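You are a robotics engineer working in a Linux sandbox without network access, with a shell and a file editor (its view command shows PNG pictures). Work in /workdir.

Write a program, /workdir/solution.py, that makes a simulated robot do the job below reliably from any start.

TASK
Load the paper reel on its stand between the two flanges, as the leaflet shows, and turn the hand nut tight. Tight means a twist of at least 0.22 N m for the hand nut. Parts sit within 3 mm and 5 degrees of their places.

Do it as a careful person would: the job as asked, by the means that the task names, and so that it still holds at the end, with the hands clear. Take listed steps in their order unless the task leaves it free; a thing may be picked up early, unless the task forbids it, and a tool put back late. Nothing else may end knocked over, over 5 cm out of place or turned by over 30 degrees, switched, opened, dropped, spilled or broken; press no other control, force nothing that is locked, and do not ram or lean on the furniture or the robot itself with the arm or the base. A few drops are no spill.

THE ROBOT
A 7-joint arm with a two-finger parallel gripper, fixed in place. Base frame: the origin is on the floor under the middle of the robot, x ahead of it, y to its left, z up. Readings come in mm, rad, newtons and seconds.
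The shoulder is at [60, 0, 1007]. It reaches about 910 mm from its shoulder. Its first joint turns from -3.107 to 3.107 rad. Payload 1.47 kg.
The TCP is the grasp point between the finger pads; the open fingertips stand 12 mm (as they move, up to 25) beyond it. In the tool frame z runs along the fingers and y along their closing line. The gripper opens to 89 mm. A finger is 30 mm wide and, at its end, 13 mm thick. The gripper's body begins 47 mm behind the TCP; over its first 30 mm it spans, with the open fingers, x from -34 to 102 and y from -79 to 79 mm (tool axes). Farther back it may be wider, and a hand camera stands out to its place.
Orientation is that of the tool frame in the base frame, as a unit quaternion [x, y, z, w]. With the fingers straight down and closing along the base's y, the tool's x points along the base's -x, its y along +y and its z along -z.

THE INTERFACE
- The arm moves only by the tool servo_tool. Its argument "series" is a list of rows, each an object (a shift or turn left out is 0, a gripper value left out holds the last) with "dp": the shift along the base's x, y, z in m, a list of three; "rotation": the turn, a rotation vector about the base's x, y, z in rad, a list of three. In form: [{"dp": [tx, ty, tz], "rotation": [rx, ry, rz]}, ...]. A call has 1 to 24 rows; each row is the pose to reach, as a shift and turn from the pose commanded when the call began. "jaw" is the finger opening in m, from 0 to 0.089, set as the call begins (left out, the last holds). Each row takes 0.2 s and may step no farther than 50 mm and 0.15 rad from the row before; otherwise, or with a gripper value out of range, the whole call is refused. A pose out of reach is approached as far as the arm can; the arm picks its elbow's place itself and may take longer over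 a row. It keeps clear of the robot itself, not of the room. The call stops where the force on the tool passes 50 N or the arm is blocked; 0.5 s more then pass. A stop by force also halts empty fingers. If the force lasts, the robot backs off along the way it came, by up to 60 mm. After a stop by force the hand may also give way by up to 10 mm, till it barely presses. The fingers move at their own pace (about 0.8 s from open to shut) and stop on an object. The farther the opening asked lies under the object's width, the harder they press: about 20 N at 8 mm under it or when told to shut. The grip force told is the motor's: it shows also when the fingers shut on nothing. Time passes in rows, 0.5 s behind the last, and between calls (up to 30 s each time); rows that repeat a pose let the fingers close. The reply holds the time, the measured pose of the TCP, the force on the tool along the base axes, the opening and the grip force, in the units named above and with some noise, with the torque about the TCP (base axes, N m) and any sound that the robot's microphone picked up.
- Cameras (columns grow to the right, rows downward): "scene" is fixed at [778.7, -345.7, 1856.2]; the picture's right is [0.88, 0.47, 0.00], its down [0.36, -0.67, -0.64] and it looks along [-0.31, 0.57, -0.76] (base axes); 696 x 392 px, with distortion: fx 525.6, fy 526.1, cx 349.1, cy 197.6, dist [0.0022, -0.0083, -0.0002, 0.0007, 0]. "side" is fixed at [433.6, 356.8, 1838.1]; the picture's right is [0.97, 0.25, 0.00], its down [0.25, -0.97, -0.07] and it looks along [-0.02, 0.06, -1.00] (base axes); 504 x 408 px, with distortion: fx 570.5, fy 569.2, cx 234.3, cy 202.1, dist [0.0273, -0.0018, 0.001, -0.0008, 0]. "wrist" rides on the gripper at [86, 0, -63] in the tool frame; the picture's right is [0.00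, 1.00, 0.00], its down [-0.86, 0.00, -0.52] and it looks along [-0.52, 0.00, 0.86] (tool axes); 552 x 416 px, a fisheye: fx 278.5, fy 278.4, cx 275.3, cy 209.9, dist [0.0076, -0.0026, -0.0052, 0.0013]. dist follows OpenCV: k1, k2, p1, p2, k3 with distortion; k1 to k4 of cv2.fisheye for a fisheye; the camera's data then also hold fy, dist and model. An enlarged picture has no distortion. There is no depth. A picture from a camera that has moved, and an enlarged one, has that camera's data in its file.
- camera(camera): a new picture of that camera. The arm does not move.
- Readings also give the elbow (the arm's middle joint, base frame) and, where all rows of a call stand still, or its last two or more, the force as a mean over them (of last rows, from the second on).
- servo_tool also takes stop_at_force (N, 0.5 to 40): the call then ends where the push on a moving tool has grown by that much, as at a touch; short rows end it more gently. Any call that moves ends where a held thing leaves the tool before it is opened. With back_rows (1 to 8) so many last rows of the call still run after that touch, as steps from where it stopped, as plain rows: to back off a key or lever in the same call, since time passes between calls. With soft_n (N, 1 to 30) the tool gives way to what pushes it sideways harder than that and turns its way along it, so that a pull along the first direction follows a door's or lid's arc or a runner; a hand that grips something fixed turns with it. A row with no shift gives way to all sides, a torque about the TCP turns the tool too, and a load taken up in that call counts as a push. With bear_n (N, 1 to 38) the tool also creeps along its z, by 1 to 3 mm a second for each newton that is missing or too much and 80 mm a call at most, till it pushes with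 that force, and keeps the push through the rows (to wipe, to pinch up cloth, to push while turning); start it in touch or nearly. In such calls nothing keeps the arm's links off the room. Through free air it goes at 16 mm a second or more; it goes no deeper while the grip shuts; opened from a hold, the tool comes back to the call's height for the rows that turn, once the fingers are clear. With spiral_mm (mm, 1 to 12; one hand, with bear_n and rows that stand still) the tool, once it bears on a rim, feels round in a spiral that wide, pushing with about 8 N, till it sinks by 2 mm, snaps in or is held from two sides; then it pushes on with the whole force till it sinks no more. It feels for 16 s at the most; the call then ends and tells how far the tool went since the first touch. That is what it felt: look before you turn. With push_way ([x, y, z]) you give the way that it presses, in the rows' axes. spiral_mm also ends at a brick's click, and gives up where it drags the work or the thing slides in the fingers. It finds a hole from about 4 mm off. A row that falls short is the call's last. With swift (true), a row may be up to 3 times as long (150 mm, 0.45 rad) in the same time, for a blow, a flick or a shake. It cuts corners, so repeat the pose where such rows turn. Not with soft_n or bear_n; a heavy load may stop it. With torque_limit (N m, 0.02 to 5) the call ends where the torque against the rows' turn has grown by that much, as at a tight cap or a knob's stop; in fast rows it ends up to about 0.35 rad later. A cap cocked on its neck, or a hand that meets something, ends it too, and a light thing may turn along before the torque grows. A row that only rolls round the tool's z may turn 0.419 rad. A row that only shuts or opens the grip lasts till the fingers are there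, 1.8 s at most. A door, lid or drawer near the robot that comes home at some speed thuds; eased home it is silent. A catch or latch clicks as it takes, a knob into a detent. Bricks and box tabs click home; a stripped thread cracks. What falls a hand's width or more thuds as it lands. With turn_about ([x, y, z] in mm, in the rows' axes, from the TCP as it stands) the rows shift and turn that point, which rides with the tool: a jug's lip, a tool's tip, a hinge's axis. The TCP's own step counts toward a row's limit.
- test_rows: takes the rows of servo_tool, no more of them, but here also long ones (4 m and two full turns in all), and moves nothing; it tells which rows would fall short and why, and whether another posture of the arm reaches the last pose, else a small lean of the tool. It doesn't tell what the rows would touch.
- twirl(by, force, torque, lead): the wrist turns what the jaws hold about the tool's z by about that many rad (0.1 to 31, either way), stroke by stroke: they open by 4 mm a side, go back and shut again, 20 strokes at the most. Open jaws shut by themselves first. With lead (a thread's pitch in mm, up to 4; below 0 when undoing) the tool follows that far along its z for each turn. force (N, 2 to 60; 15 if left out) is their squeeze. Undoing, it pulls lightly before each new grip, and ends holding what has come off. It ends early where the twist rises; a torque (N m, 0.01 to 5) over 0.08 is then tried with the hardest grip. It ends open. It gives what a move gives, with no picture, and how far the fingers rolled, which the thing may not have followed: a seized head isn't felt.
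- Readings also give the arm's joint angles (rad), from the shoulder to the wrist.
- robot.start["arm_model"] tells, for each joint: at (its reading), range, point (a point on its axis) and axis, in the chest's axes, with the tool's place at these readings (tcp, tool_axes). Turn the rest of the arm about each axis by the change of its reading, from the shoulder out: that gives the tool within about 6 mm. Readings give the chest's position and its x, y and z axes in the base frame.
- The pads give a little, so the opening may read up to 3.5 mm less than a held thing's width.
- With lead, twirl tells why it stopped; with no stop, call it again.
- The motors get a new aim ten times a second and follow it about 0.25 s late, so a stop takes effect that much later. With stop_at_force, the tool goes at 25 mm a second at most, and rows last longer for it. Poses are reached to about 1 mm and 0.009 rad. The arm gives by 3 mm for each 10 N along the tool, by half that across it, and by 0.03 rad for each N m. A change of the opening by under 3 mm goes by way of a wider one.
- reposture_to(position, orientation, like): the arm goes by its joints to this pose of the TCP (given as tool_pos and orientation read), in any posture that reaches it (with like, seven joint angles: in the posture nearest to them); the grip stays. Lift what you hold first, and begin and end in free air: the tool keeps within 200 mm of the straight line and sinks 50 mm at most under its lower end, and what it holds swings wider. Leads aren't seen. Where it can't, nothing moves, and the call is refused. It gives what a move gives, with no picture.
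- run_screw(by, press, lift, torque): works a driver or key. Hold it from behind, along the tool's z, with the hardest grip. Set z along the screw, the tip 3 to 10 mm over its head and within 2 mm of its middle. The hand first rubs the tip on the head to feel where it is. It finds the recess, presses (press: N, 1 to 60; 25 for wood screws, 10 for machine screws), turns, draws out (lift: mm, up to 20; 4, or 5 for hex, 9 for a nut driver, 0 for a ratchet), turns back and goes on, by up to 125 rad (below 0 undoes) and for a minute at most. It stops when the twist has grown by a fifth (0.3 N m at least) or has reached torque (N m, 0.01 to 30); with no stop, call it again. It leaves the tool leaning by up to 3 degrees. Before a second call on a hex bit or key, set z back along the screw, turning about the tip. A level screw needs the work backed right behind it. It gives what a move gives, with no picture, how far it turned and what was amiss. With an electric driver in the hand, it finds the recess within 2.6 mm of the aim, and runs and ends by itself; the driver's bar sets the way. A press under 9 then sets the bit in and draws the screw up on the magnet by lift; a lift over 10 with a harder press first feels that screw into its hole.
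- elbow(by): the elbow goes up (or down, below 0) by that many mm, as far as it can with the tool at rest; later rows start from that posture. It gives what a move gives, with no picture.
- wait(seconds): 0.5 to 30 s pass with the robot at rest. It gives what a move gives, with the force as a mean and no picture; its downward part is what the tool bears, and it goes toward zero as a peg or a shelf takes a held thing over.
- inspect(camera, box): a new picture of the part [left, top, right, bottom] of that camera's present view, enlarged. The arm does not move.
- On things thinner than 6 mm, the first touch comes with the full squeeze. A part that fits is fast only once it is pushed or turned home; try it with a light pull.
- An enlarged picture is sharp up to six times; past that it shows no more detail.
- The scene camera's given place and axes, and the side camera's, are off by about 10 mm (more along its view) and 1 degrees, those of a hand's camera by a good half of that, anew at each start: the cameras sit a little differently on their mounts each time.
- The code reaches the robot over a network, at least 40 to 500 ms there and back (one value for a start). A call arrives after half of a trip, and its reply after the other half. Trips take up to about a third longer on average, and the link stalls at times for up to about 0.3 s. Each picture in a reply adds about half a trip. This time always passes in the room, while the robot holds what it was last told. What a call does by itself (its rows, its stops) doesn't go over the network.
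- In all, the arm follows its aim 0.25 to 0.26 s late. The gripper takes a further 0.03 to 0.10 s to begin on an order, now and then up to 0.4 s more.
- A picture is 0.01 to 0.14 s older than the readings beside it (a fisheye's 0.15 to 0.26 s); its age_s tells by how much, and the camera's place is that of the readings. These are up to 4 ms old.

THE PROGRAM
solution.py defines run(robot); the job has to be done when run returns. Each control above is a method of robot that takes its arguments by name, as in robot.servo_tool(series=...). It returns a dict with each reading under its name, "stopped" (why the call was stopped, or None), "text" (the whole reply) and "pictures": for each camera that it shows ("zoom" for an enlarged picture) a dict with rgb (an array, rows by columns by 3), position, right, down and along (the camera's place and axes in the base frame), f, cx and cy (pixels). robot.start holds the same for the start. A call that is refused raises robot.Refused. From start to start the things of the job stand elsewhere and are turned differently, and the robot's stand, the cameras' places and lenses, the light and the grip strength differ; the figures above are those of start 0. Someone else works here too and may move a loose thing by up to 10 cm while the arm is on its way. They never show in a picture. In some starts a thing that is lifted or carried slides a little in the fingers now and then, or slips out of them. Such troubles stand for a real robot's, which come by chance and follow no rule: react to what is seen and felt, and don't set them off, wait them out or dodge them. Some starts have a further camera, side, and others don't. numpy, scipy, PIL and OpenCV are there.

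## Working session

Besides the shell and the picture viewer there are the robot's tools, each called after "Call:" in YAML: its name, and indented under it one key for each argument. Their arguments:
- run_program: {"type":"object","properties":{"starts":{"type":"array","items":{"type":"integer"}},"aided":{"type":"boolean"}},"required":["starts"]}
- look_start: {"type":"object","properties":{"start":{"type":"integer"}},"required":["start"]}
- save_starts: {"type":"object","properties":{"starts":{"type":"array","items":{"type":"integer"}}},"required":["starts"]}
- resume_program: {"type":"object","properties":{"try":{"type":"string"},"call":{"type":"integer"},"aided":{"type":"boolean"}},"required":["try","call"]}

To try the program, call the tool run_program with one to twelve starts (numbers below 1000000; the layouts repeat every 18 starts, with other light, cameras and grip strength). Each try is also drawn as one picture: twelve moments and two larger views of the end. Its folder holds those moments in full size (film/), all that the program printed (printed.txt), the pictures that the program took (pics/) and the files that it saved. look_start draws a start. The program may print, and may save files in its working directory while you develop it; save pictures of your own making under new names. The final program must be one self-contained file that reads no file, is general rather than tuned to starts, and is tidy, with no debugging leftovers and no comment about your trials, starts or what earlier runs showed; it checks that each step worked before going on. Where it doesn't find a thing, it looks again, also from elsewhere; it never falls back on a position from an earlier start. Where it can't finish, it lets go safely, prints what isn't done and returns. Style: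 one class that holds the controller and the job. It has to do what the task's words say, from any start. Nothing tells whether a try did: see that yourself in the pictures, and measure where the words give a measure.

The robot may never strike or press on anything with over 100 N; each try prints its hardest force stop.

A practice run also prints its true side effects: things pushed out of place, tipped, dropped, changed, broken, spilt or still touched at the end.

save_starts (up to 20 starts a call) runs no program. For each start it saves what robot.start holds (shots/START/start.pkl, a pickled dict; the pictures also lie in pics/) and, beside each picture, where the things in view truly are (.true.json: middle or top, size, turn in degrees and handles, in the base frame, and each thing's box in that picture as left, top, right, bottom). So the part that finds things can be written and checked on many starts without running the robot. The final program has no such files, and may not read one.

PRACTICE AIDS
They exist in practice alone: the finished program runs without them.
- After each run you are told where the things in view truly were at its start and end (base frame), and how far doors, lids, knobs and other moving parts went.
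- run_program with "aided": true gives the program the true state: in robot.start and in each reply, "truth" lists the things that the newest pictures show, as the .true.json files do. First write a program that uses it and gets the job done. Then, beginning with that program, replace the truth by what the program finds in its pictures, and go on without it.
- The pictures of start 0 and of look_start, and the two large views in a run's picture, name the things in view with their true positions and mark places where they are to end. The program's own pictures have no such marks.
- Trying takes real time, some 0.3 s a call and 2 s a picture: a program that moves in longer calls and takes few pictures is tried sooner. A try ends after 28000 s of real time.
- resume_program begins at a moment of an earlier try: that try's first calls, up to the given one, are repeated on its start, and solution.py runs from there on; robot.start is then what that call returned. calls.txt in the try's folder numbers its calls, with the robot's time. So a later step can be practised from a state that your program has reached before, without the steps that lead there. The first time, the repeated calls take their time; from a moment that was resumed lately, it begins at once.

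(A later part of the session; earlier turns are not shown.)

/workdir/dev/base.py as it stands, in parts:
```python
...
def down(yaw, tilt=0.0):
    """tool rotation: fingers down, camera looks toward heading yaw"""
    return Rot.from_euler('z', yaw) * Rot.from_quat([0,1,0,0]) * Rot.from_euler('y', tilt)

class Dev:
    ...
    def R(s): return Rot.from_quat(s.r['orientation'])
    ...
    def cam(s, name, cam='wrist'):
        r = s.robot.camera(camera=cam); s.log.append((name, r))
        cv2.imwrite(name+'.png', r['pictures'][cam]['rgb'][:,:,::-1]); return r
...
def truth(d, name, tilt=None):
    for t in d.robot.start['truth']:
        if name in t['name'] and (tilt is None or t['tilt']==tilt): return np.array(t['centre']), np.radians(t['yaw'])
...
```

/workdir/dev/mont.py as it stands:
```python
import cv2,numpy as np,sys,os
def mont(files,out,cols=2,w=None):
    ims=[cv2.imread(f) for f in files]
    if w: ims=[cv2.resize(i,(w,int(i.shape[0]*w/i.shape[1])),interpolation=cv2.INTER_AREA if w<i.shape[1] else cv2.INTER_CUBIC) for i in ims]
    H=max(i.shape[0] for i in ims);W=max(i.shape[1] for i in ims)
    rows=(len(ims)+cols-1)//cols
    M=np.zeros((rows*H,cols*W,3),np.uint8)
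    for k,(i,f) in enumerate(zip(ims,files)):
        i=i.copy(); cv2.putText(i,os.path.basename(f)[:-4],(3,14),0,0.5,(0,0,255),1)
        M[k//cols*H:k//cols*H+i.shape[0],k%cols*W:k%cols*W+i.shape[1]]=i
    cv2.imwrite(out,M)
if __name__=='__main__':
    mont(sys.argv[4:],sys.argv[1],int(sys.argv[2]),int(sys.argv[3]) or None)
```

```bash
cd /workdir/runs/006_start14; grep -v -e '^chest' -e '^elbow' -e '^joint' printed.txt | sed -e 's/ \[\]$//' -e 's/err \(\[[^]]*\]\) \[[^]]*\]/err \1/' | cut -c1-260
```

```text
home t 4.2 pos [400.0, 399.4, 999.6] err [ 0.  -0.6 -0.4] F [-0.6, -0.6, 0.3] T [0.03, 0.0, 0.01] w 88.7 0.1 None
over t 6.2 pos [314.9, 303.8, 991.2] err [ 0.9 -0.2  1.2] F [-0.4, 0.3, -0.9] T [0.01, -0.01, 0.0] w 60.1 0.0 None
      * mean force [-0.22, -0.18, 0.23]
low t 8.1 pos [313.8, 303.9, 806.2] err [-0.2 -0.1 -0.8] F [0.6, -0.1, -0.5] T [0.01, 0.0, -0.01] w 60.1 0.0 None
      * mean force [0.25, 0.5, -0.54]
down t 10.7 pos [312.5, 304.7, 766.9] err [-1.5  0.7 -0.1] F [1.1, 0.4, 0.3] T [-0.01, 0.01, 0.0] w 60.1 0.1 None
      * mean force [-0.16, 0.31, -0.19]
grip t 12.6 pos [314.3, 304.4, 767.3] err [0.3 0.4 0.3] F [-0.3, -0.4, -0.4] T [0.0, 0.01, -0.05] w 38.3 27.2 None
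      * mean force [0.13, 0.14, 0.01]
lift t 14.7 pos [315.3, 303.4, 942.2] err [ 1.3 -0.6  0.2] F [0.1, 0.3, -0.7] T [0.02, -0.01, 0.0] w 38.3 27.2 None
      * mean force [-0.21, -0.04, -0.56]
   truth [('bronze bush', [315.0, 303.0, 922.0], 0)]
carry t 16.9 pos [419.9, 421.0, 940.2] err [-0.7  0.  -1.8] F [0.2, 0.7, -1.7] T [0.0, -0.01, 0.02] w 38.3 27.1 None
      * mean force [0.46, 0.62, -1.18]
above t 18.3 pos [420.9, 420.6, 932.4] err [ 0.3 -0.4  0.4] F [0.3, -0.1, -1.5] T [0.02, -0.01, 0.01] w 38.3 26.9 None
      * mean force [-0.02, 0.14, -1.13]
   truth [('bronze bush', [420.0, 420.0, 912.0], 0)]
slide t 23.0 pos [420.7, 421.5, 849.9] err [0.1 0.5 9.9] F [0.0, -1.0, 0.3] T [0.0, 0.0, 0.04] w 38.3 26.8 stopped in row 10: the force on the tool changed by as much as was asked; the commanded pose now lies on the row's line, as far along as the tool got
      * stopped in row 10 the force on the tool changed by as much as was asked; the commanded pose now lies on the row's line, as far along as the tool got
   truth [('bronze bush', [420.0, 421.0, 830.0], 0)]
open t 25.1 pos [420.6, 421.5, 850.7] err [-0.1  0.  -0.2] F [-0.1, 0.2, 0.6] T [0.02, 0.0, 0.0] w 52.4 0.0 None
      * mean force [0.13, -0.08, -0.03]
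   truth [('bronze bush', [421.0, 420.0, 759.0], 0)]
up t 27.2 pos [420.8, 420.9, 990.6] err [ 0.2 -0.6  0.6] F [-1.0, 0.0, -0.4] T [-0.03, -0.01, 0.0] w 52.4 0.0 None
over t 29.4 pos [268.3, 469.1, 990.4] err [0.3 0.1 0.4] F [0.0, 0.1, 0.6] T [0.05, 0.0, -0.01] w 72.4 0.0 None
      * mean force [-0.16, 0.36, -0.14]
low t 31.3 pos [267.6, 469.4, 826.2] err [-0.4  0.4 -1.8] F [-0.5, -0.9, -0.4] T [0.02, -0.02, 0.01] w 72.4 0.1 None
      * mean force [-0.27, 0.13, -0.41]
down t 33.8 pos [268.4, 469.4, 787.6] err [ 0.4  0.4 -0.4] F [0.1, -0.1, 0.5] T [0.01, 0.01, 0.0] w 72.4 0.1 None
      * mean force [-0.1, -0.05, -0.34]
grip t 35.7 pos [268.4, 469.3, 787.9] err [ 0.4  0.3 -0.1] F [0.3, 0.1, -1.1] T [-0.02, -0.02, -0.04] w 49.8 26.4 None
      * mean force [-0.07, -0.21, 0.08]
lift t 37.2 pos [268.2, 472.1, 910.0] err [  0.2   3.1 -53. ] F [1.2, -0.4, 3.9] T [0.0, 0.0, 0.04] w 0.1 19.5 stopped in row 5: the held thing left the tool; the commanded pose is now the measured one
      * stopped in row 5 the held thing left the tool; the commanded pose is now the measured one
   truth [('hardboard flange', [265.0, 469.0, 756.0], 0), ('hardboard flange', [481.0, 242.0, 761.0], 180)]
carry t 39.6 pos [419.4, 416.8, 956.8] err [-1.2 -4.2 -6.2] F [-0.1, 0.1, -0.5] T [0.02, 0.0, 0.03] w 0.1 19.5 None
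      * mean force [0.33, -0.03, 0.08]
above t 41.0 pos [420.9, 421.6, 953.6] err [0.3 0.6 0.6] F [-0.6, -0.2, -0.4] T [0.02, 0.05, -0.02] w 0.1 18.8 None
      * mean force [-0.16, -0.2, -0.11]
   truth [('hardboard flange', [265.0, 469.0, 756.0], 0), ('hardboard flange', [481.0, 242.0, 761.0], 180)]
slide t 43.7 pos [421.3, 422.0, 920.8] err [ 0.7  1.  90.8] F [-0.6, -1.2, 2.0] T [-0.03, 0.01, 0.01] w 0.1 19.3 stopped in row 5: the force on the tool changed by as much as was asked; the commanded pose now lies on the row's line, as far along as the tool go
      * stopped in row 5 the force on the tool changed by as much as was asked; the commanded pose now lies on the row's line, as far along as the tool got
   truth [('hardboard flange', [265.0, 469.0, 756.0], 0), ('hardboard flange', [481.0, 242.0, 761.0], 180)]
open t 45.9 pos [420.9, 422.2, 921.9] err [-0.4  0.2  0.1] F [0.1, 0.3, -0.2] T [0.02, -0.02, 0.0] w 14.2 0.0 None
      * mean force [0.23, -0.17, 0.07]
   truth [('hardboard flange', [265.0, 469.0, 756.0], 0), ('hardboard flange', [481.0, 242.0, 761.0], 180)]
up t 47.4 pos [420.8, 420.8, 990.8] err [-0.1 -1.4  0.8] F [0.1, -0.5, 0.1] T [-0.01, -0.01, 0.01] w 14.2 0.0 None
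over t 49.4 pos [412.4, 572.5, 990.0] err [-1.3  0.8  0. ] F [0.4, 1.1, 0.3] T [0.0, 0.02, -0.02] w 64.8 0.0 None
      * mean force [-0.01, 0.32, 0.27]
low t 51.2 pos [414.8, 572.2, 845.1] err [ 1.1  0.5 -1.9] F [-0.1, 1.4, 0.3] T [0.02, -0.04, 0.01] w 64.8 0.0 None
      * mean force [0.21, 0.28, -0.22]
down t 53.7 pos [414.1, 571.8, 807.4] err [0.4 0.1 0.4] F [0.8, -0.4, 0.7] T [0.01, 0.03, 0.01] w 64.8 0.0 None
      * mean force [-0.02, 0.1, -0.17]
grip t 55.6 pos [413.1, 571.5, 807.5] err [-0.6 -0.2  0.5] F [0.2, 0.1, 0.5] T [-0.22, 0.17, 0.05] w 41.4 26.9 None
      * mean force [0.67, -0.5, 0.46]
lift t 57.7 pos [413.9, 571.4, 981.1] err [ 0.2 -0.3 -0.9] F [-0.3, -0.3, -4.5] T [-0.16, -0.15, 0.01] w 41.4 26.8 None
      * mean force [0.08, -0.56, -4.27]
   truth [('paper reel', [383.0, 599.0, 943.0], 1)]
carry t 60.1 pos [452.3, 393.5, 982.9] err [0.  0.8 0.9] F [-0.6, 0.9, -5.6] T [-0.16, -0.21, -0.01] w 41.4 26.8 None
      * mean force [0.27, -0.46, -4.7]
above t 61.5 pos [452.8, 392.7, 972.1] err [0.5 0.  0.1] F [-0.3, -0.4, -4.5] T [-0.15, -0.17, 0.03] w 41.4 26.9 None
      * mean force [-0.17, 0.04, -5.29]
   truth [('paper reel', [421.0, 421.0, 935.0], 0)]
slide t 66.9 pos [453.5, 390.9, 874.7] err [ 1.2 -1.8 44.7] F [2.2, -2.8, -3.7] T [-0.05, -0.12, 0.03] w 41.4 26.7 stopped in row 12: the force on the tool changed by as much as was asked; the commanded pose now lies on the row's line, as far along as the tool
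      * stopped in row 12 the force on the tool changed by as much as was asked; the commanded pose now lies on the row's line, as far along as the tool got
   truth [('paper reel', [422.0, 420.0, 838.0], 0)]
open t 69.2 pos [455.1, 389.9, 876.2] err [ 1.6 -1.   0.5] F [3.0, -5.0, -2.6] T [-0.06, -0.04, 0.01] w 46.0 0.0 None
      * mean force [3.64, -4.28, -2.13]
   truth [('paper reel', [427.0, 420.0, 782.0], 0)]
up t 71.0 pos [451.8, 392.3, 990.6] err [-3.3  2.4  0.6] F [-0.8, -0.1, 0.0] T [-0.02, -0.03, -0.01] w 47.2 0.1 None
over t 73.0 pos [482.4, 242.4, 989.5] err [ 1.4  0.4 -0.5] F [-0.2, -0.2, 0.3] T [-0.03, -0.01, 0.02] w 61.8 0.1 None
      * mean force [-0.07, -0.54, -0.03]
low t 74.9 pos [480.2, 241.8, 832.1] err [-0.8 -0.2 -0.9] F [0.9, -0.2, -0.2] T [-0.01, 0.0, 0.0] w 61.8 0.0 None
      * mean force [0.74, 0.31, -0.47]
down t 77.4 pos [481.6, 241.2, 793.9] err [ 0.6 -0.8  0.9] F [0.2, -0.3, 0.0] T [-0.01, 0.02, -0.02] w 61.8 0.0 None
      * mean force [0.01, -0.16, -0.02]
grip t 79.3 pos [480.7, 242.3, 793.4] err [-0.3  0.3  0.4] F [0.1, 0.4, 0.5] T [-0.04, 0.01, -0.02] w 39.0 27.3 None
      * mean force [0.02, -0.07, 0.08]
lift t 81.5 pos [481.2, 242.4, 967.3] err [ 0.2  0.4 -0.7] F [-0.1, -0.1, -1.7] T [0.03, 0.04, 0.0] w 38.2 27.1 None
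      * mean force [-0.02, -0.3, -1.83]
   truth [('hardboard flange', [265.0, 469.0, 756.0], 0), ('hardboard flange', [482.0, 243.0, 935.0], 180)]
carry t 83.9 pos [420.0, 420.0, 967.1] err [-0.6 -1.  -0.9] F [0.5, 0.3, -2.2] T [-0.02, 0.01, 0.0] w 38.2 26.6 None
      * mean force [-0.02, 0.22, -2.08]
above t 85.3 pos [420.6, 420.9, 958.8] err [ 0.  -0.1  0.8] F [0.4, 0.4, -1.8] T [0.03, -0.03, 0.04] w 38.2 26.3 None
      * mean force [0.11, 0.06, -2.45]
   truth [('hardboard flange', [265.0, 469.0, 756.0], 0), ('hardboard flange', [422.0, 422.0, 926.0], 180)]
slide t 89.3 pos [420.0, 420.5, 893.0] err [-0.6 -0.5 33. ] F [-1.3, -3.7, -0.8] T [-0.05, 0.01, 0.02] w 38.2 27.0 stopped in row 8: the force on the tool changed by as much as was asked; the commanded pose now lies on the row's line, as far along as the tool 
      * stopped in row 8 the force on the tool changed by as much as was asked; the commanded pose now lies on the row's line, as far along as the tool got
   truth [('hardboard flange', [265.0, 469.0, 756.0], 0), ('hardboard flange', [421.0, 421.0, 860.0], 178)]
open t 91.5 pos [420.2, 422.2, 894.0] err [0.2 1.7 0. ] F [-0.1, 0.4, -1.4] T [-0.02, 0.0, -0.01] w 52.7 0.2 None
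      * mean force [-0.1, 0.12, -0.05]
   truth [('hardboard flange', [265.0, 469.0, 756.0], 0), ('hardboard flange', [421.0, 421.0, 833.0], 178)]
up t 93.2 pos [419.4, 422.4, 990.8] err [-0.8  0.2  0.8] F [-0.1, -0.6, 0.6] T [0.0, 0.0, -0.01] w 52.7 0.1 None
over t 95.3 pos [606.0, 357.4, 988.1] err [ 1.  -0.6 -1.9] F [0.5, 0.0, -0.9] T [0.0, 0.0, 0.02] w 63.8 0.1 None
      * mean force [0.43, -0.15, 0.07]
low t 97.3 pos [604.5, 358.6, 806.7] err [-0.5  0.6 -0.3] F [1.1, 0.8, -0.5] T [0.01, -0.01, 0.0] w 63.8 0.0 None
      * mean force [0.09, 0.06, -0.32]
down t 99.9 pos [606.0, 357.7, 767.6] err [ 1.  -0.3  0.6] F [0.3, 0.5, 0.4] T [0.0, -0.01, -0.03] w 63.8 0.0 None
      * mean force [-0.1, -0.17, -0.38]
grip t 101.8 pos [604.7, 357.7, 766.3] err [-0.3 -0.3 -0.7] F [-0.5, 0.6, 0.8] T [0.02, -0.01, 0.01] w 42.0 26.6 None
      * mean force [0.02, 0.14, 0.12]
lift t 104.0 pos [605.1, 358.1, 943.5] err [0.1 0.1 1.5] F [-0.5, 1.0, 0.1] T [-0.04, 0.01, -0.02] w 42.0 27.1 None
      * mean force [0.0, 0.07, 0.15]
   truth [('brake collar', [605.0, 358.0, 925.0], 0)]
carry t 106.4 pos [420.3, 422.3, 941.4] err [-0.3  1.3 -0.6] F [-0.5, -0.2, -0.2] T [0.05, 0.0, 0.01] w 42.0 26.7 None
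      * mean force [-0.51, -0.04, -0.31]
above t 107.7 pos [420.7, 420.4, 932.5] err [ 0.1 -0.6  0.5] F [-0.3, -0.3, -0.3] T [-0.02, 0.01, -0.03] w 42.0 26.9 None
      * mean force [0.02, 0.16, -0.23]
   truth [('brake collar', [421.0, 420.0, 914.0], 0)]
slide t 111.2 pos [420.2, 420.6, 880.5] err [-0.4 -0.4  0.5] F [-0.2, -0.3, 0.1] T [-0.02, 0.01, -0.04] w 42.0 27.2 None
      * mean force [0.2, -0.11, -0.31]
   truth [('brake collar', [420.0, 421.0, 862.0], 0)]
open t 113.3 pos [420.2, 420.8, 881.3] err [ 0.   0.2 -0.2] F [0.0, 0.5, -0.6] T [-0.02, -0.02, 0.01] w 55.9 0.1 None
      * mean force [-0.02, -0.13, -0.02]
   truth [('brake collar', [420.0, 421.0, 862.0], 2)]
up t 115.1 pos [420.3, 419.8, 989.9] err [ 0.1 -1.  -0.1] F [-0.2, -0.5, -0.2] T [-0.01, 0.0, 0.02] w 55.9 0.2 None
over t 116.7 pos [573.6, 448.7, 989.1] err [-49.4  -9.3  -0.9] F [0.3, -0.6, 0.4] T [-0.02, -0.01, 0.01] w 63.1 0.0 None
      * out of reach, approached as far as the arm can row 5 (row 5: the arm is stretched; short by 16.0 mm and 0.035 rad)
low t 119.6 pos [622.3, 457.1, 814.8] err [-0.7 -0.9  1.8] F [0.2, -0.4, -1.3] T [0.0, 0.0, -0.02] w 63.1 0.1 None
      * mean force [0.16, 0.0, -0.23]
down t 120.6 pos [620.5, 456.3, 804.1] err [-2.5 -1.7 31.1] F [0.5, 0.1, -0.6] T [0.01, 0.02, -0.02] w 63.1 0.0 None
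      * out of reach, approached as far as the arm can row 1 (row 1: the arm is stretched; short by 11.0 mm and 0.0 rad)
grip t 122.8 pos [623.0, 457.2, 772.4] err [ 0.  -0.8 -0.6] F [0.1, 1.4, 0.4] T [-0.03, -0.01, 0.0] w 40.9 26.5 None
      * mean force [-0.07, -0.09, 0.01]
lift t 124.3 pos [622.4, 456.9, 795.1] err [  -0.6   -1.1 -152.9] F [0.1, -0.7, 0.4] T [0.02, 0.01, 0.01] w 40.9 26.5 None
      * out of reach, approached as far as the arm can row 1 (row 1: the arm is stretched; short by 12.0 mm and 0.0 rad)
   truth [('hand nut', [622.0, 458.0, 774.0], 0)]
carry t 128.1 pos [421.4, 421.8, 948.5] err [0.8 0.8 0.5] F [-0.6, -0.2, -0.8] T [0.03, -0.01, 0.01] w 40.9 26.9 None
      * mean force [-0.16, 0.13, -0.45]
above t 129.5 pos [419.9, 420.5, 938.3] err [-0.7 -0.5  0.3] F [0.1, -0.5, -0.1] T [0.02, 0.01, 0.0] w 40.9 26.3 None
      * mean force [0.06, 0.21, -0.7]
   truth [('hand nut', [420.0, 421.0, 918.0], 1)]
slide t 131.4 pos [420.5, 419.9, 924.8] err [-0.1 -1.1 24.8] F [0.2, 0.2, -0.9] T [-0.03, 0.0, -0.01] w 40.9 26.7 stopped in row 3: the force on the tool changed by as much as was asked; the commanded pose now lies on the row's line, as far along as the tool g
      * stopped in row 3 the force on the tool changed by as much as was asked; the commanded pose now lies on the row's line, as far along as the tool got
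   truth [('hand nut', [421.0, 421.0, 904.0], 0)]
t: 195.1
tool_pos: [420.3, 420.2, 920.5]
orientation: [-0.558, 0.83, 0.0, -0.005]
force: [-0.6, -0.1, 0.0]
mean force: [0.1, 0.03, -0.02]
ft_torque: [0.04, 0.0, 0.0]
gripper_width: 60.7
gripper_force: 0.1
fingers rolled: 19.024
strokes: 7
   truth [('hand nut', [421.0, 421.0, 899.0], 0)]
t: 257.4
tool_pos: [420.6, 421.2, 916.8]
orientation: [-0.559, 0.829, 0.002, 0.004]
force: [-0.8, 0.3, 0.2]
mean force: [-0.19, -0.01, -0.03]
ft_torque: [-0.03, -0.02, 0.0]
gripper_width: 60.7
gripper_force: 0.0
fingers rolled: 15.708
strokes: 6
   truth [('hand nut', [421.0, 421.0, 895.0], 0)]
t: 282.4
tool_pos: [419.8, 421.4, 916.3]
orientation: [0.931, -0.364, 0.003, 0.0]
force: [-0.2, 0.6, 0.2]
mean force: [0.13, 0.04, 0.09]
ft_torque: [0.0, -0.01, -0.03]
gripper_width: 60.7
gripper_force: 0.0
fingers rolled: 2.234
strokes: 3
stopped: the twist at the wrist rose to the torque asked for
   truth [('hand nut', [421.0, 421.0, 894.0], 0)]
up t 284.0 pos [420.7, 420.1, 1000.6] err [ 0.9 -1.3  0.6] F [0.1, -0.1, -0.1] T [0.01, 0.0, -0.03] w 60.7 0.1 None
```

```bash
cd /workdir/runs/006_start14; python3 /workdir/dev/mont.py /tmp/a.png 4 450 bushNone_pre.png bush0_pre.png bush0_above.png bush0_low.png flange0_pre.png flange0_lift.png reel0_pre.png reel0_above.png reel0_low.png flange180_above.png collar0_above.png nut0_above.png nut0_low.png 2>/dev/null || python3 /workdir/dev/mont.py /tmp/a.png 4 450 bush0_pre.png bush0_above.png bush0_low.png flange0_pre.png flange0_lift.png reel0_pre.png reel0_above.png reel0_low.png flange180_above.png collar0_above.png nut0_above.png nut0_low.png;  python3 /workdir/dev/mont.py /tmp/b.png 3 600 flange0_lift_s.png bush0_z1.png reel0_z1.png reel0_z2.png nut0_z1.png tw2_s.png; grep -i -e sound -e thud printed.txt
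```

```text
(no output)
```

View /tmp/a.png

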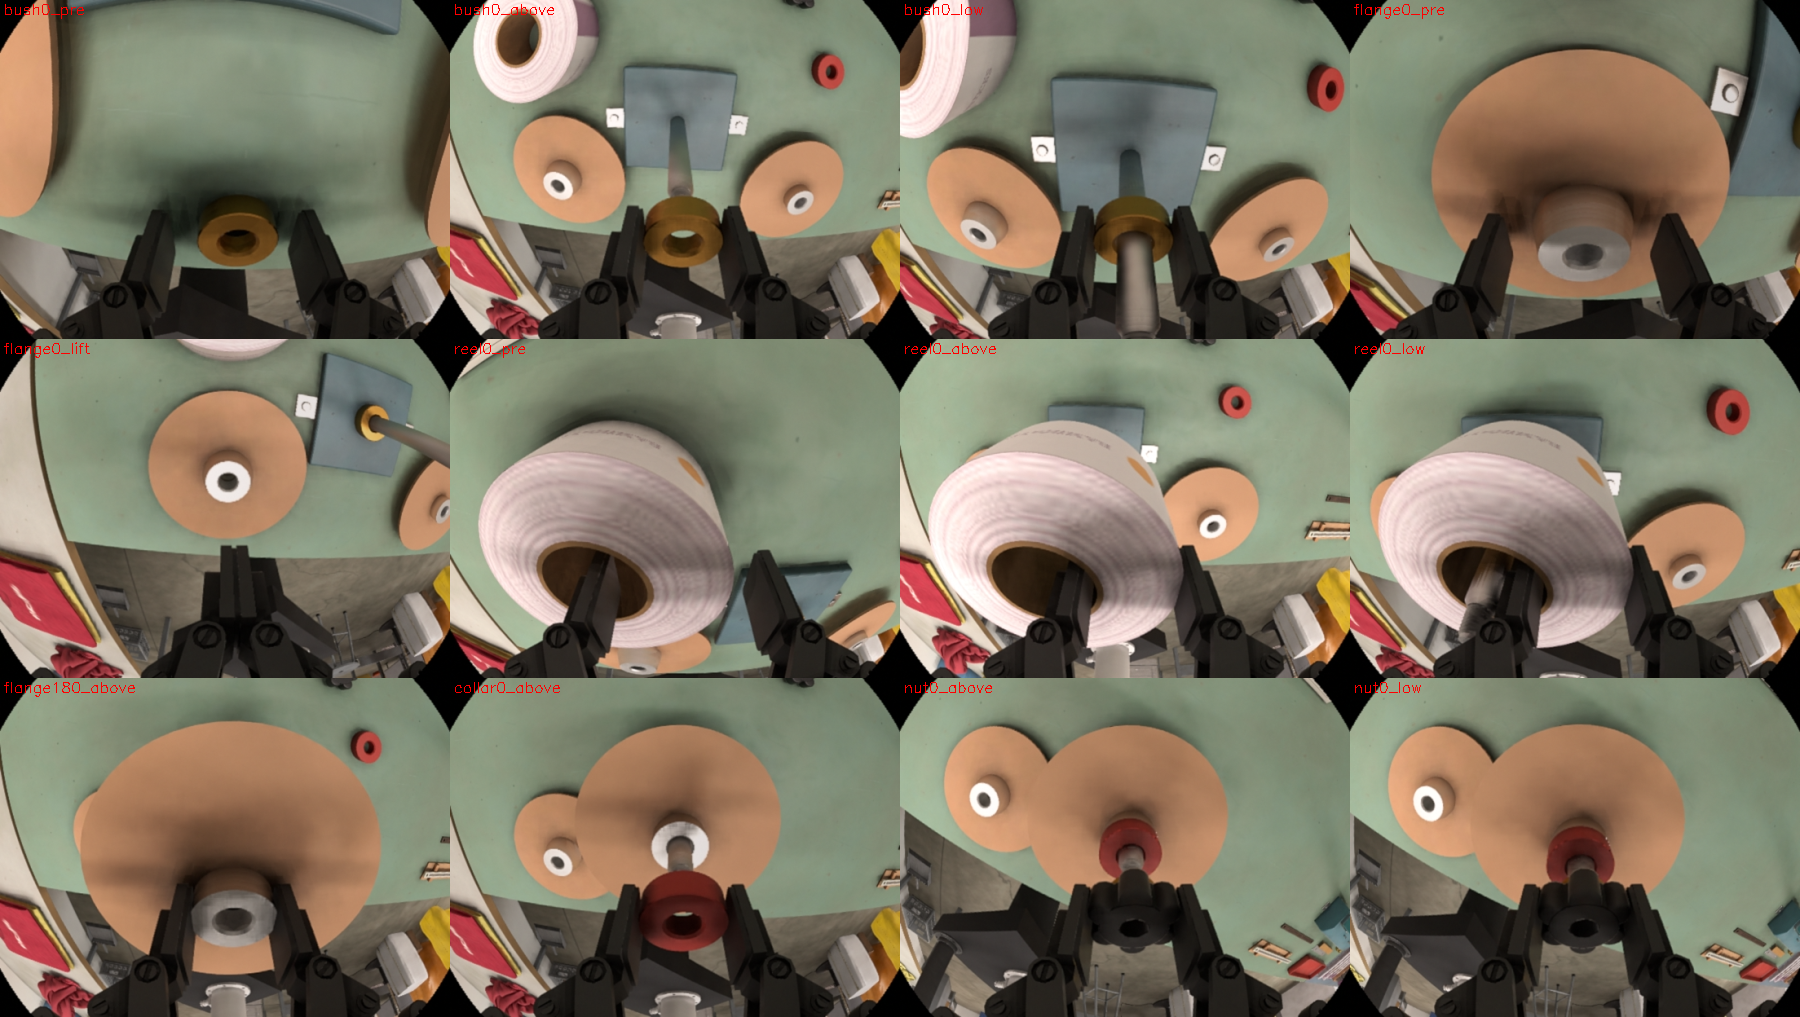

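View /tmp/b.png

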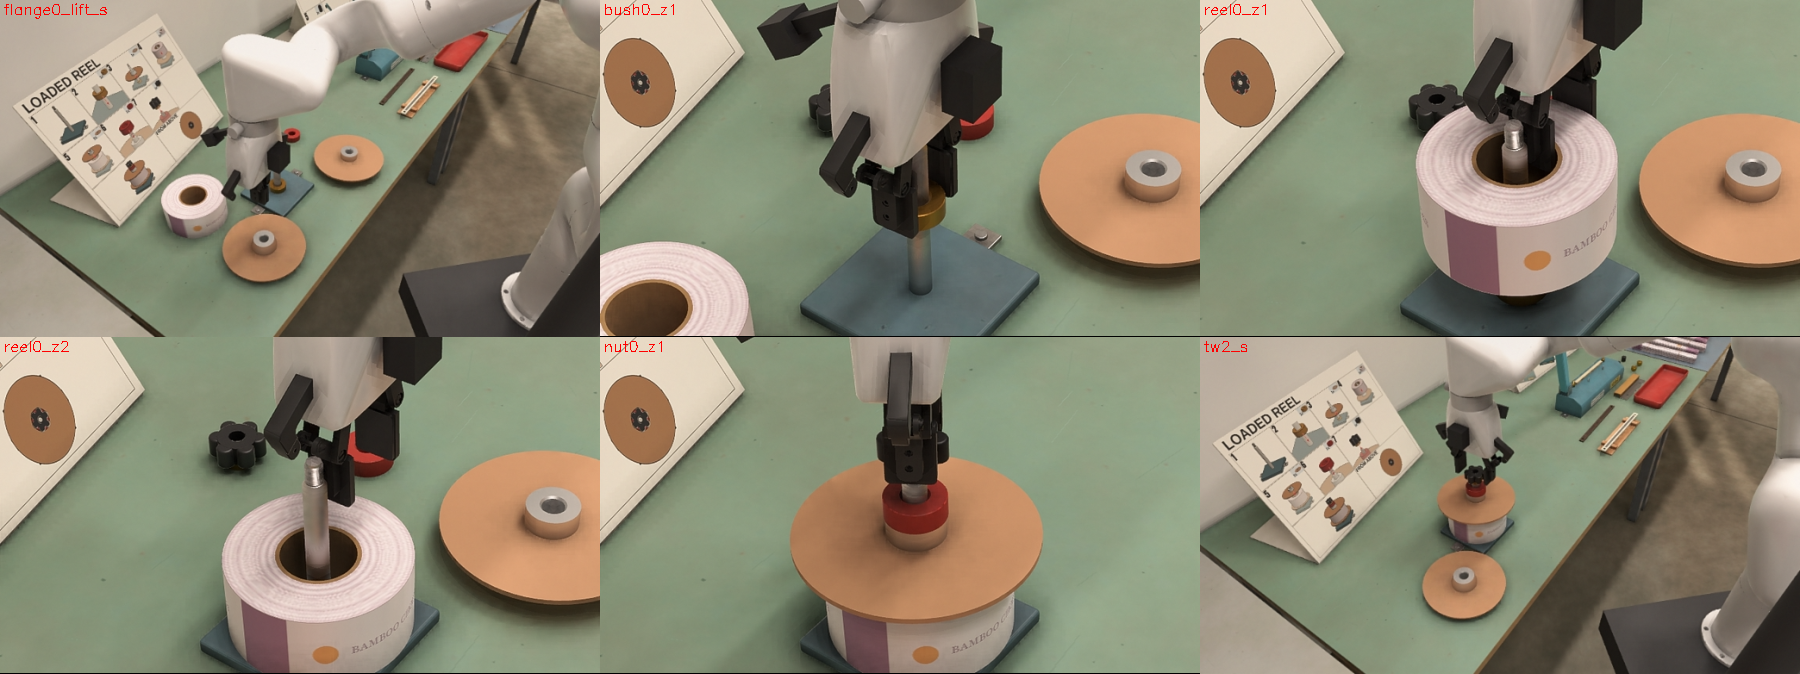

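```bash
cd /workdir; cat dev/base.py > solution.py; cat >> solution.py <<'E'
def run(robot):
    d = Dev(robot)
    def go(*a, **k):
        d.go(*a, **k)
        t=[t for t in d.log[-1][1]['truth'] if 'flange' in t['name'] and t['tilt']<90]
        r = robot.camera(camera='wrist'); t=[t for t in r['truth'] if 'flange' in t['name'] and t['tilt']<90][0]
        print('      flange', t['centre'], t['tilt'], 'rel', np.round(t['centre']-d.p,1), d.r.get('mean force'))
        return t
    Y = -2.0
    t=go([300,450,1000], down(Y), name='home')
    for tilt,zc in ((0,762),(0.35,762),(0.66,762),(0,770)):
        C = np.array(t['centre']); R = down(Y,tilt)
        # lowest pad corner at zc; pad point (x0,z0) on the axis
        low = -R.apply([-13,0,24])[2] if tilt else 25
        x0 = 0 if tilt==0 else -7
        z0 = 17
        P = np.array([C[0],C[1],0]) - R.apply([x0,0,z0]); P[2] = zc+low+1
        go(P+[0,0,40], R, name='low', hold=2, jaw=0.07)
        go(P, R, name='down', hold=2, stop_at_force=8)
        go(P, R, name='grip', jaw=0.0, hold=5)
        go(P+[0,0,12], R, name='lift', step=2, hold=3)
        d.cam(f'l{tilt}_{zc}')
        for k in range(2): go(d.p, R, name='hold', hold=22)
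        go(d.p+[-30,0,0], R, name='side', step=15, hold=2)
        go(d.p+[30,0,0], R, name='side', step=15, hold=2)
        go(d.p+[0,0,30], R, name='up', step=15, hold=2)
        go(d.p+[0,0,-30], R, name='dn', step=15, hold=2)
        go(P+[0,0,-3], R, name='set', step=3, hold=1, stop_at_force=4)
        go(d.p, R, name='open', jaw=0.07, hold=4)
        t=go(d.p+[0,0,60], R, name='up')
E
```

```text
(no output)
```

Call:
run_program:
  starts: [14]
  aided: true

```text
start 14: the program ran to its end; ended at 127 s after 110 calls; force stops 0; side effects: none; picture: runs/007_start14/film.png
truly, at the start (base frame, mm): bronze bush middle [314.0, 304.0, 747.0], turned 29.0 degrees; hardboard flange middle [268.0, 469.0, 761.0], turned 138.0 degrees; paper reel middle [382.0, 600.0, 770.0], turned 39.0 degrees; hardboard flange middle [481.0, 242.0, 761.0], turned -56.0 degrees; brake collar middle [605.0, 358.0, 748.0], turned 104.0 degrees; hand nut middle [623.0, 458.0, 752.0], turned 138.0 degrees
truly, at the end (base frame, mm): bronze bush middle [314.0, 304.0, 747.0], turned 29.0 degrees; hardboard flange middle [281.0, 465.0, 761.0], turned 143.0 degrees; paper reel middle [382.0, 600.0, 770.0], turned 39.0 degrees; hardboard flange middle [481.0, 242.0, 761.0], turned -56.0 degrees; brake collar middle [605.0, 358.0, 748.0], turned 104.0 degrees; hand nut middle [623.0, 458.0, 752.0], turned 138.0 degrees; leaflet middle [601.0, 723.0, 873.0], turned -34.0 degrees
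[0.04, 0.05, 0.02] w 44.4 26.2 None []
      flange [281.0, 465.0, 761.0] 0 rel [  0.5  -0.2 -35. ] [0.12, -0.23, 0.57]
lift t 105.0 pos [281.3, 465.2, 808.6] err [0.3 0.2 0.6] [ 0.0011 -0.0017 -0.0011] F [-0.7, 0.2, -2.8] T [-0.02, -0.01, 0.0] w 44.4 26.5 None []
      flange [281.0, 465.0, 773.0] 0 rel [ -0.3  -0.2 -35.6] [0.12, 0.2, -1.99]
hold t 110.3 pos [281.3, 465.2, 808.5] err [ 0.   0.  -0.1] [ 0.0011 -0.0017 -0.0011] F [-0.1, 0.2, -2.9] T [-0.01, -0.01, 0.0] w 44.4 26.7 None []
      flange [281.0, 465.0, 773.0] 0 rel [ -0.3  -0.2 -35.5] [-0.01, 0.1, -1.99]
hold t 115.6 pos [281.3, 465.2, 808.9] err [0.  0.  0.4] [ 0.0011 -0.0017  0.0061] F [0.3, -0.7, -1.7] T [-0.01, -0.03, 0.02] w 44.4 26.7 None []
      flange [281.0, 465.0, 774.0] 0 rel [ -0.3  -0.2 -34.9] [0.0, 0.02, -1.94]
side t 117.1 pos [251.5, 465.3, 808.8] err [ 0.2  0.1 -0.1] [-0.0083  0.0018 -0.0028] F [0.1, -0.9, -1.3] T [0.02, 0.04, 0.03] w 44.4 26.7 None []
      flange [252.0, 465.0, 774.0] 1 rel [  0.5  -0.3 -34.8] [-0.45, -0.07, -1.8]
side t 118.6 pos [281.4, 465.5, 808.8] err [-0.1  0.2  0. ] [ 0.0028 -0.0006 -0.0028] F [0.7, -0.1, -2.2] T [0.03, -0.01, 0.0] w 44.4 26.6 None []
      flange [282.0, 466.0, 774.0] 0 rel [  0.6   0.5 -34.8] [0.18, 0.46, -2.16]
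up t 120.0 pos [282.7, 465.1, 839.1] err [ 1.3 -0.4  0.3] [ 0.0028 -0.0006  0.0061] F [0.3, 0.4, -2.2] T [0.02, -0.02, -0.01] w 44.4 26.9 None []
      flange [283.0, 465.0, 804.0] 0 rel [  0.3  -0.1 -35.1] [0.06, -0.02, -2.1]
dn t 121.5 pos [282.2, 466.2, 808.9] err [-0.5  1.1 -0.2] [-0.0044 -0.0005 -0.0028] F [-0.4, 0.2, -2.0] T [0.0, -0.01, -0.02] w 44.4 26.4 None []
      flange [282.0, 466.0, 774.0] 0 rel [ -0.2  -0.2 -34.9] [0.05, -0.12, -2.56]
set t 123.6 pos [281.0, 464.8, 796.4] err [ 0.  -0.2  3.4] [ 0.0028 -0.0006 -0.0011] F [-0.2, -0.3, -1.9] T [0.03, -0.02, -0.03] w 44.4 26.7 stopped in row 7: the force on the tool changed by as much as was asked; the commanded pose now lies on the row's line, as far along as the tool got []
      flange [281.0, 465.0, 761.0] 0 rel [  0.    0.2 -35.4] None
open t 125.3 pos [281.0, 464.8, 796.4] err [0. 0. 0.] [ 0.0028 -0.0006 -0.0011] F [-0.4, -0.2, -0.5] T [-0.01, -0.03, 0.02] w 70.0 0.0 None []
      flange [281.0, 465.0, 761.0] 0 rel [  0.    0.2 -35.4] [-0.11, 0.01, 0.05]
up t 126.5 pos [281.1, 465.0, 857.1] err [0.1 0.2 0.7] [ 0.0028 -0.0006 -0.0011] F [-0.7, 0.9, 0.4] T [0.01, 0.01, 0.0] w 70.0 0.1 None []
      flange [281.0, 465.0, 761.0] 0 rel [ -0.1   0.  -96.1] None
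```

```bash
cd /workdir/runs/007_start14; cat printed.txt | sed -e 's/ \[\]$//' -e 's/err .* F /F /' | paste - - | tr -s ' ' | cut -c1-230
```

```text
home t 3.8 pos [300.4, 449.7, 1000.3] F [-0.6, -0.6, 0.3] T [0.03, 0.0, 0.01] w 88.7 0.1 None	 flange [268.0, 469.0, 761.0] 0 rel [ -32.4 19.3 -239.3] None
low t 5.9 pos [267.9, 468.6, 827.4] F [0.3, -0.2, 0.0] T [-0.01, -0.02, 0.01] w 70.0 0.0 None	 flange [268.0, 469.0, 761.0] 0 rel [ 0.1 0.4 -66.4] [0.18, 0.3, -0.54]
down t 8.5 pos [268.2, 469.6, 787.7] F [0.2, 0.2, -0.1] T [0.02, -0.02, -0.03] w 70.0 0.0 None	 flange [268.0, 469.0, 761.0] 0 rel [ -0.2 -0.6 -26.7] [0.03, -0.14, 0.03]
grip t 10.4 pos [267.7, 469.6, 790.3] F [0.0, -1.7, 2.7] T [0.0, 0.01, -0.01] w 47.4 26.7 None	 flange [267.0, 469.0, 761.0] 0 rel [ -0.7 -0.6 -29.3] [-0.4, -0.83, 2.93]
lift t 12.7 pos [268.1, 468.3, 798.5] F [-0.2, -0.5, -1.5] T [0.02, 0.0, 0.02] w 47.3 27.3 None	 flange [268.0, 467.0, 769.0] 0 rel [ -0.1 -1.3 -29.5] [-0.02, 0.03, -1.92]
hold t 18.1 pos [268.1, 468.3, 798.5] F [0.0, -0.6, -2.0] T [-0.01, 0.01, 0.0] w 47.3 27.0 None	 flange [268.0, 467.0, 769.0] 0 rel [ -0.1 -1.3 -29.5] [0.06, -0.04, -1.99]
hold t 23.3 pos [268.2, 468.4, 798.2] F [0.8, -0.4, -2.1] T [0.02, -0.01, -0.02] w 47.3 27.1 None	 flange [268.0, 467.0, 769.0] 0 rel [ -0.2 -1.4 -29.2] [-0.02, 0.08, -2.02]
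side t 25.4 pos [238.3, 468.5, 799.8] F [0.8, 0.6, 3.5] T [-0.01, 0.01, 0.02] w 42.4 26.2 None	 flange [239.0, 469.0, 761.0] 0 rel [ 0.7 0.5 -38.8] [0.6, 0.06, 2.76]
side t 27.0 pos [267.8, 467.8, 799.9] F [-1.0, 0.4, 3.1] T [-0.01, -0.04, 0.0] w 42.4 26.7 None	 flange [268.0, 469.0, 761.0] 0 rel [ 0.2 1.2 -38.9] [-0.82, -0.03, 2.86]
up t 29.1 pos [267.6, 468.6, 828.8] F [0.1, -0.2, 0.6] T [-0.04, 0.0, -0.01] w 0.0 21.6 stopped in row 4: the held thing left the tool; the commanded pose is now the measured one	 flange [269.0, 468.0, 761.0] 0 rel [ 1.4 -0.6 -67.
dn t 30.6 pos [269.0, 471.1, 806.3] F [1.0, -0.5, 12.5] T [-0.15, 0.08, 0.02] w 0.0 21.6 None	 flange [270.0, 471.0, 761.0] 0 rel [ 1. -0.1 -45.3] [0.23, 0.22, 10.69]
set t 31.7 pos [268.7, 470.2, 806.3] F [-0.9, 0.7, 1.2] T [0.01, 0.0, 0.0] w 0.0 21.4 stopped in row 2: the force on the tool changed by as much as was asked; the commanded pose now lies on the row's line, as far along as the tool
open t 33.5 pos [267.8, 468.6, 806.5] F [0.0, 0.5, 0.1] T [-0.04, 0.0, -0.02] w 70.0 0.0 None	 flange [281.0, 465.0, 761.0] 0 rel [ 13.2 -3.6 -45.5] [0.09, -0.09, 0.34]
up t 34.7 pos [268.1, 469.1, 866.0] F [0.8, 0.4, -0.1] T [0.01, 0.05, -0.02] w 70.0 0.0 None	 flange [281.0, 465.0, 761.0] 0 rel [ 12.9 -4.1 -105. ] None
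low t 36.4 pos [281.7, 465.3, 829.6] F [0.2, 0.1, -1.3] T [0.02, 0.01, 0.0] w 70.0 0.0 None	 flange [281.0, 465.0, 761.0] 0 rel [ -0.7 -0.3 -68.6] [0.11, 0.23, 0.14]
down t 39.1 pos [280.8, 465.7, 790.0] F [0.1, 0.1, 0.0] T [-0.01, -0.02, -0.02] w 70.0 0.1 None	 flange [281.0, 465.0, 761.0] 0 rel [ 0.2 -0.7 -29. ] [0.32, -0.09, -0.28]
grip t 40.9 pos [281.4, 465.9, 790.1] F [-0.3, -0.5, 0.1] T [0.0, 0.02, 0.0] w 49.1 27.1 None	 flange [281.0, 465.0, 761.0] 0 rel [ -0.4 -0.9 -29.1] [0.02, -0.01, 0.14]
lift t 43.4 pos [281.0, 465.8, 802.3] F [0.1, 0.6, -1.8] T [-0.01, 0.03, -0.02] w 49.1 27.1 None	 flange [280.0, 465.0, 773.0] 0 rel [ -1. -0.8 -29.3] [-0.02, 0.03, -1.92]
hold t 48.8 pos [281.1, 465.9, 802.6] F [0.1, -0.1, -1.8] T [-0.02, 0.0, -0.01] w 49.1 26.7 None	 flange [280.0, 465.0, 773.0] 1 rel [ -1.1 -0.9 -29.6] [-0.08, -0.04, -2.04]
hold t 54.1 pos [281.0, 465.9, 802.0] F [1.1, 0.3, -2.0] T [0.02, -0.02, 0.01] w 49.1 27.0 None	 flange [281.0, 465.0, 773.0] 0 rel [ 0. -0.9 -29. ] [0.08, -0.02, -2.04]
side t 55.5 pos [251.1, 466.0, 803.1] F [0.4, -0.9, -1.8] T [0.02, 0.04, 0.03] w 49.1 27.0 None	 flange [250.0, 465.0, 774.0] 0 rel [ -1.1 -1. -29.1] [-0.15, 0.11, -1.83]
side t 57.2 pos [280.6, 465.4, 802.6] F [0.2, -0.4, -1.3] T [0.0, -0.03, 0.02] w 49.1 26.9 None	 flange [280.0, 464.0, 773.0] 0 rel [ -0.6 -1.4 -29.6] [-0.2, 0.18, -2.13]
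up t 58.7 pos [281.7, 465.4, 832.4] F [0.3, 0.5, -2.4] T [-0.04, 0.01, -0.02] w 49.1 26.8 None	 flange [281.0, 465.0, 803.0] 1 rel [ -0.7 -0.4 -29.4] [-0.13, 0.04, -1.66]
dn t 60.1 pos [280.6, 465.9, 802.5] F [0.1, -0.1, -2.7] T [0.0, 0.03, -0.02] w 49.1 26.2 None	 flange [280.0, 465.0, 773.0] 0 rel [ -0.6 -0.9 -29.5] [0.38, -0.17, -1.97]
set t 62.3 pos [281.7, 465.6, 790.2] F [-0.4, 0.4, -2.7] T [0.0, -0.02, -0.01] w 49.1 26.8 stopped in row 7: the force on the tool changed by as much as was asked; the commanded pose now lies on the row's line, as far along as the
open t 64.0 pos [281.7, 465.7, 790.2] F [-0.1, -0.3, 0.3] T [-0.02, -0.06, 0.03] w 69.4 0.1 None	 flange [281.0, 465.0, 761.0] 0 rel [ -0.7 -0.7 -29.2] [-0.01, -0.17, 0.22]
up t 65.2 pos [281.7, 466.7, 851.2] F [0.4, 0.6, -0.7] T [0.0, -0.01, 0.0] w 69.4 0.1 None	 flange [281.0, 465.0, 761.0] 0 rel [ -0.7 -1.7 -90.2] None
low t 66.9 pos [279.0, 460.3, 829.0] F [0.1, -0.1, -0.1] T [0.01, 0.0, -0.04] w 69.4 0.0 None	 flange [281.0, 465.0, 761.0] 0 rel [ 2. 4.7 -68. ] [0.05, 0.27, 0.09]
down t 69.8 pos [279.1, 460.3, 789.9] F [-0.3, 0.0, 0.4] T [0.0, -0.03, 0.01] w 69.4 0.1 None	 flange [281.0, 465.0, 761.0] 0 rel [ 1.9 4.7 -28.9] [0.01, -0.03, -0.2]
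grip t 71.7 pos [278.9, 460.6, 790.0] F [-0.2, 0.3, 0.0] T [0.02, 0.02, 0.0] w 49.5 27.3 None	 flange [281.0, 465.0, 761.0] 0 rel [ 2.1 4.4 -29. ] [0.05, 0.02, 0.05]
lift t 74.2 pos [279.7, 460.6, 801.8] F [0.6, -0.8, -2.3] T [-0.01, -0.02, 0.0] w 49.5 26.7 None	 flange [281.0, 465.0, 773.0] 1 rel [ 1.3 4.4 -28.8] [0.04, -0.07, -2.05]
hold t 79.5 pos [279.7, 460.5, 801.8] F [-0.3, 0.5, -1.3] T [-0.04, -0.02, 0.0] w 49.5 26.8 None	 flange [281.0, 465.0, 773.0] 1 rel [ 1.3 4.5 -28.8] [0.05, 0.02, -2.09]
hold t 84.9 pos [279.6, 460.7, 802.2] F [0.5, -0.4, -2.4] T [0.02, 0.0, 0.02] w 49.5 26.6 None	 flange [282.0, 465.0, 773.0] 1 rel [ 2.4 4.3 -29.2] [0.07, -0.06, -1.96]
side t 86.4 pos [249.4, 460.8, 802.2] F [0.6, 0.4, -2.2] T [0.02, 0.01, 0.03] w 49.5 26.5 None	 flange [251.0, 465.0, 773.0] 1 rel [ 1.6 4.2 -29.2] [-0.13, 0.09, -1.94]
side t 87.8 pos [279.3, 460.5, 801.6] F [-0.1, -0.5, -1.6] T [-0.03, 0.01, 0.02] w 49.5 27.1 None	 flange [281.0, 465.0, 773.0] 0 rel [ 1.7 4.5 -28.6] [0.19, -0.08, -2.2]
up t 89.3 pos [279.5, 460.4, 831.2] F [-0.3, -0.4, -2.1] T [-0.01, 0.03, 0.03] w 49.5 26.7 None	 flange [281.0, 465.0, 802.0] 0 rel [ 1.5 4.6 -29.2] [0.06, -0.23, -1.79]
dn t 90.8 pos [279.7, 460.4, 801.6] F [0.0, 0.6, -2.6] T [0.01, 0.0, 0.0] w 49.5 27.0 None	 flange [282.0, 465.0, 772.0] 0 rel [ 2.3 4.6 -29.6] [0.07, 0.12, -2.25]
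set t 92.7 pos [279.3, 460.6, 790.1] F [-0.8, 0.8, -0.5] T [-0.02, -0.03, 0.02] w 49.5 27.2 stopped in row 6: the force on the tool changed by as much as was asked; the commanded pose now lies on the row's line, as far along as th
open t 94.4 pos [279.2, 460.6, 790.1] F [-0.1, -0.1, -0.7] T [-0.02, 0.01, -0.03] w 69.7 0.0 None	 flange [281.0, 465.0, 761.0] 0 rel [ 1.8 4.4 -29.1] [0.11, 0.08, 0.21]
up t 95.7 pos [278.3, 461.2, 850.1] F [-0.1, -0.1, 0.1] T [0.02, 0.03, 0.02] w 69.7 0.0 None	 flange [281.0, 465.0, 761.0] 0 rel [ 2.7 3.8 -89.1] None
low t 97.8 pos [281.2, 464.2, 835.6] F [-0.3, -0.1, 0.2] T [0.01, 0.01, -0.01] w 69.7 0.0 None	 flange [281.0, 465.0, 761.0] 0 rel [ -0.2 0.8 -74.6] [-0.26, -0.49, -0.18]
down t 100.4 pos [281.3, 464.8, 795.9] F [-0.2, -0.2, 0.7] T [0.03, 0.01, -0.01] w 69.7 0.1 None	 flange [281.0, 465.0, 761.0] 0 rel [ -0.3 0.2 -34.9] [0.01, -0.17, -0.27]
grip t 102.3 pos [280.5, 465.2, 796.0] F [0.7, 0.5, 0.0] T [0.04, 0.05, 0.02] w 44.4 26.2 None	 flange [281.0, 465.0, 761.0] 0 rel [ 0.5 -0.2 -35. ] [0.12, -0.23, 0.57]
lift t 105.0 pos [281.3, 465.2, 808.6] F [-0.7, 0.2, -2.8] T [-0.02, -0.01, 0.0] w 44.4 26.5 None	 flange [281.0, 465.0, 773.0] 0 rel [ -0.3 -0.2 -35.6] [0.12, 0.2, -1.99]
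hold t 110.3 pos [281.3, 465.2, 808.5] F [-0.1, 0.2, -2.9] T [-0.01, -0.01, 0.0] w 44.4 26.7 None	 flange [281.0, 465.0, 773.0] 0 rel [ -0.3 -0.2 -35.5] [-0.01, 0.1, -1.99]
hold t 115.6 pos [281.3, 465.2, 808.9] F [0.3, -0.7, -1.7] T [-0.01, -0.03, 0.02] w 44.4 26.7 None	 flange [281.0, 465.0, 774.0] 0 rel [ -0.3 -0.2 -34.9] [0.0, 0.02, -1.94]
side t 117.1 pos [251.5, 465.3, 808.8] F [0.1, -0.9, -1.3] T [0.02, 0.04, 0.03] w 44.4 26.7 None	 flange [252.0, 465.0, 774.0] 1 rel [ 0.5 -0.3 -34.8] [-0.45, -0.07, -1.8]
side t 118.6 pos [281.4, 465.5, 808.8] F [0.7, -0.1, -2.2] T [0.03, -0.01, 0.0] w 44.4 26.6 None	 flange [282.0, 466.0, 774.0] 0 rel [ 0.6 0.5 -34.8] [0.18, 0.46, -2.16]
up t 120.0 pos [282.7, 465.1, 839.1] F [0.3, 0.4, -2.2] T [0.02, -0.02, -0.01] w 44.4 26.9 None	 flange [283.0, 465.0, 804.0] 0 rel [ 0.3 -0.1 -35.1] [0.06, -0.02, -2.1]
dn t 121.5 pos [282.2, 466.2, 808.9] F [-0.4, 0.2, -2.0] T [0.0, -0.01, -0.02] w 44.4 26.4 None	 flange [282.0, 466.0, 774.0] 0 rel [ -0.2 -0.2 -34.9] [0.05, -0.12, -2.56]
set t 123.6 pos [281.0, 464.8, 796.4] F [-0.2, -0.3, -1.9] T [0.03, -0.02, -0.03] w 44.4 26.7 stopped in row 7: the force on the tool changed by as much as was asked; the commanded pose now lies on the row's line, as far along as 
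open t 125.3 pos [281.0, 464.8, 796.4] F [-0.4, -0.2, -0.5] T [-0.01, -0.03, 0.02] w 70.0 0.0 None	 flange [281.0, 465.0, 761.0] 0 rel [ 0. 0.2 -35.4] [-0.11, 0.01, 0.05]
up t 126.5 pos [281.1, 465.0, 857.1] F [-0.7, 0.9, 0.4] T [0.01, 0.01, 0.0] w 70.0 0.1 None	 flange [281.0, 465.0, 761.0] 0 rel [ -0.1 0. -96.1] None
```

```bash
cd /workdir; cat dev/base.py > solution.py; cat >> solution.py <<'E'
import io, contextlib
def run(robot):
    d = Dev(robot)
    def go(*a, **k):
        with contextlib.redirect_stdout(io.StringIO()): d.go(*a, **k)
    def fl():
        r = robot.camera(camera='wrist'); return [t for t in r['truth'] if 'flange' in t['name'] and t['tilt']<90][0]
    C,_ = truth(d,'flange',0)
    Y0 = np.arctan2(C[1],C[0]-60)-np.pi
    go([C[0],C[1],1000], down(Y0), name='home'); t=fl()
    for tilt in (0,0.2,0.4,0.66):
      for zc in (762,766,771):
        out=[]
        for dy in (0,0.13,0.26,0.39):
            C = np.array(t['centre']); R = down(Y0+dy,tilt)
            low = -R.apply([-13,0,24])[2]+1 if tilt else 25
            x0 = 0 if tilt==0 else -7
            P = np.array([C[0],C[1],0]) - R.apply([x0,0,17]); P[2] = zc+low
            go(P+[0,0,25], R, hold=2, jaw=0.066)
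            go(P, R, hold=2, step=12)
            go(P, R, jaw=0.0, hold=5); w0=d.r['gripper_width']; f0=d.r['mean force'][2]
            go(P+[0,0,10], R, step=3, hold=2); w1=d.r['gripper_width']
            a=R.apply([0,1,0])*0.02; b=np.cross(a,[0,0,1]); c=np.array([0,0,.02])
            rows=[dict(dp=list(v)) for v in (a,a,0*a,0*a,b,b,0*a,0*a,c,c,0*a,0*a)*2]
            d.r=robot.servo_tool(series=rows); w2=d.r['gripper_width']
            if w2>30: go(d.p+[0,0,-14], R, step=3, hold=0, stop_at_force=4)
            go(d.p, R, jaw=0.066, hold=2)
            go(d.p+[0,0,25], R)
            out.append((w0,f0,round(w1-w0,1),round(w2-w0,1)))
            if w2<w0-0.5 or dy>0.3: t=fl()
        print(tilt,zc,out,t['centre'],t['yaw'],d.r['gripper_force'])
E
```

```text
(no output)
```

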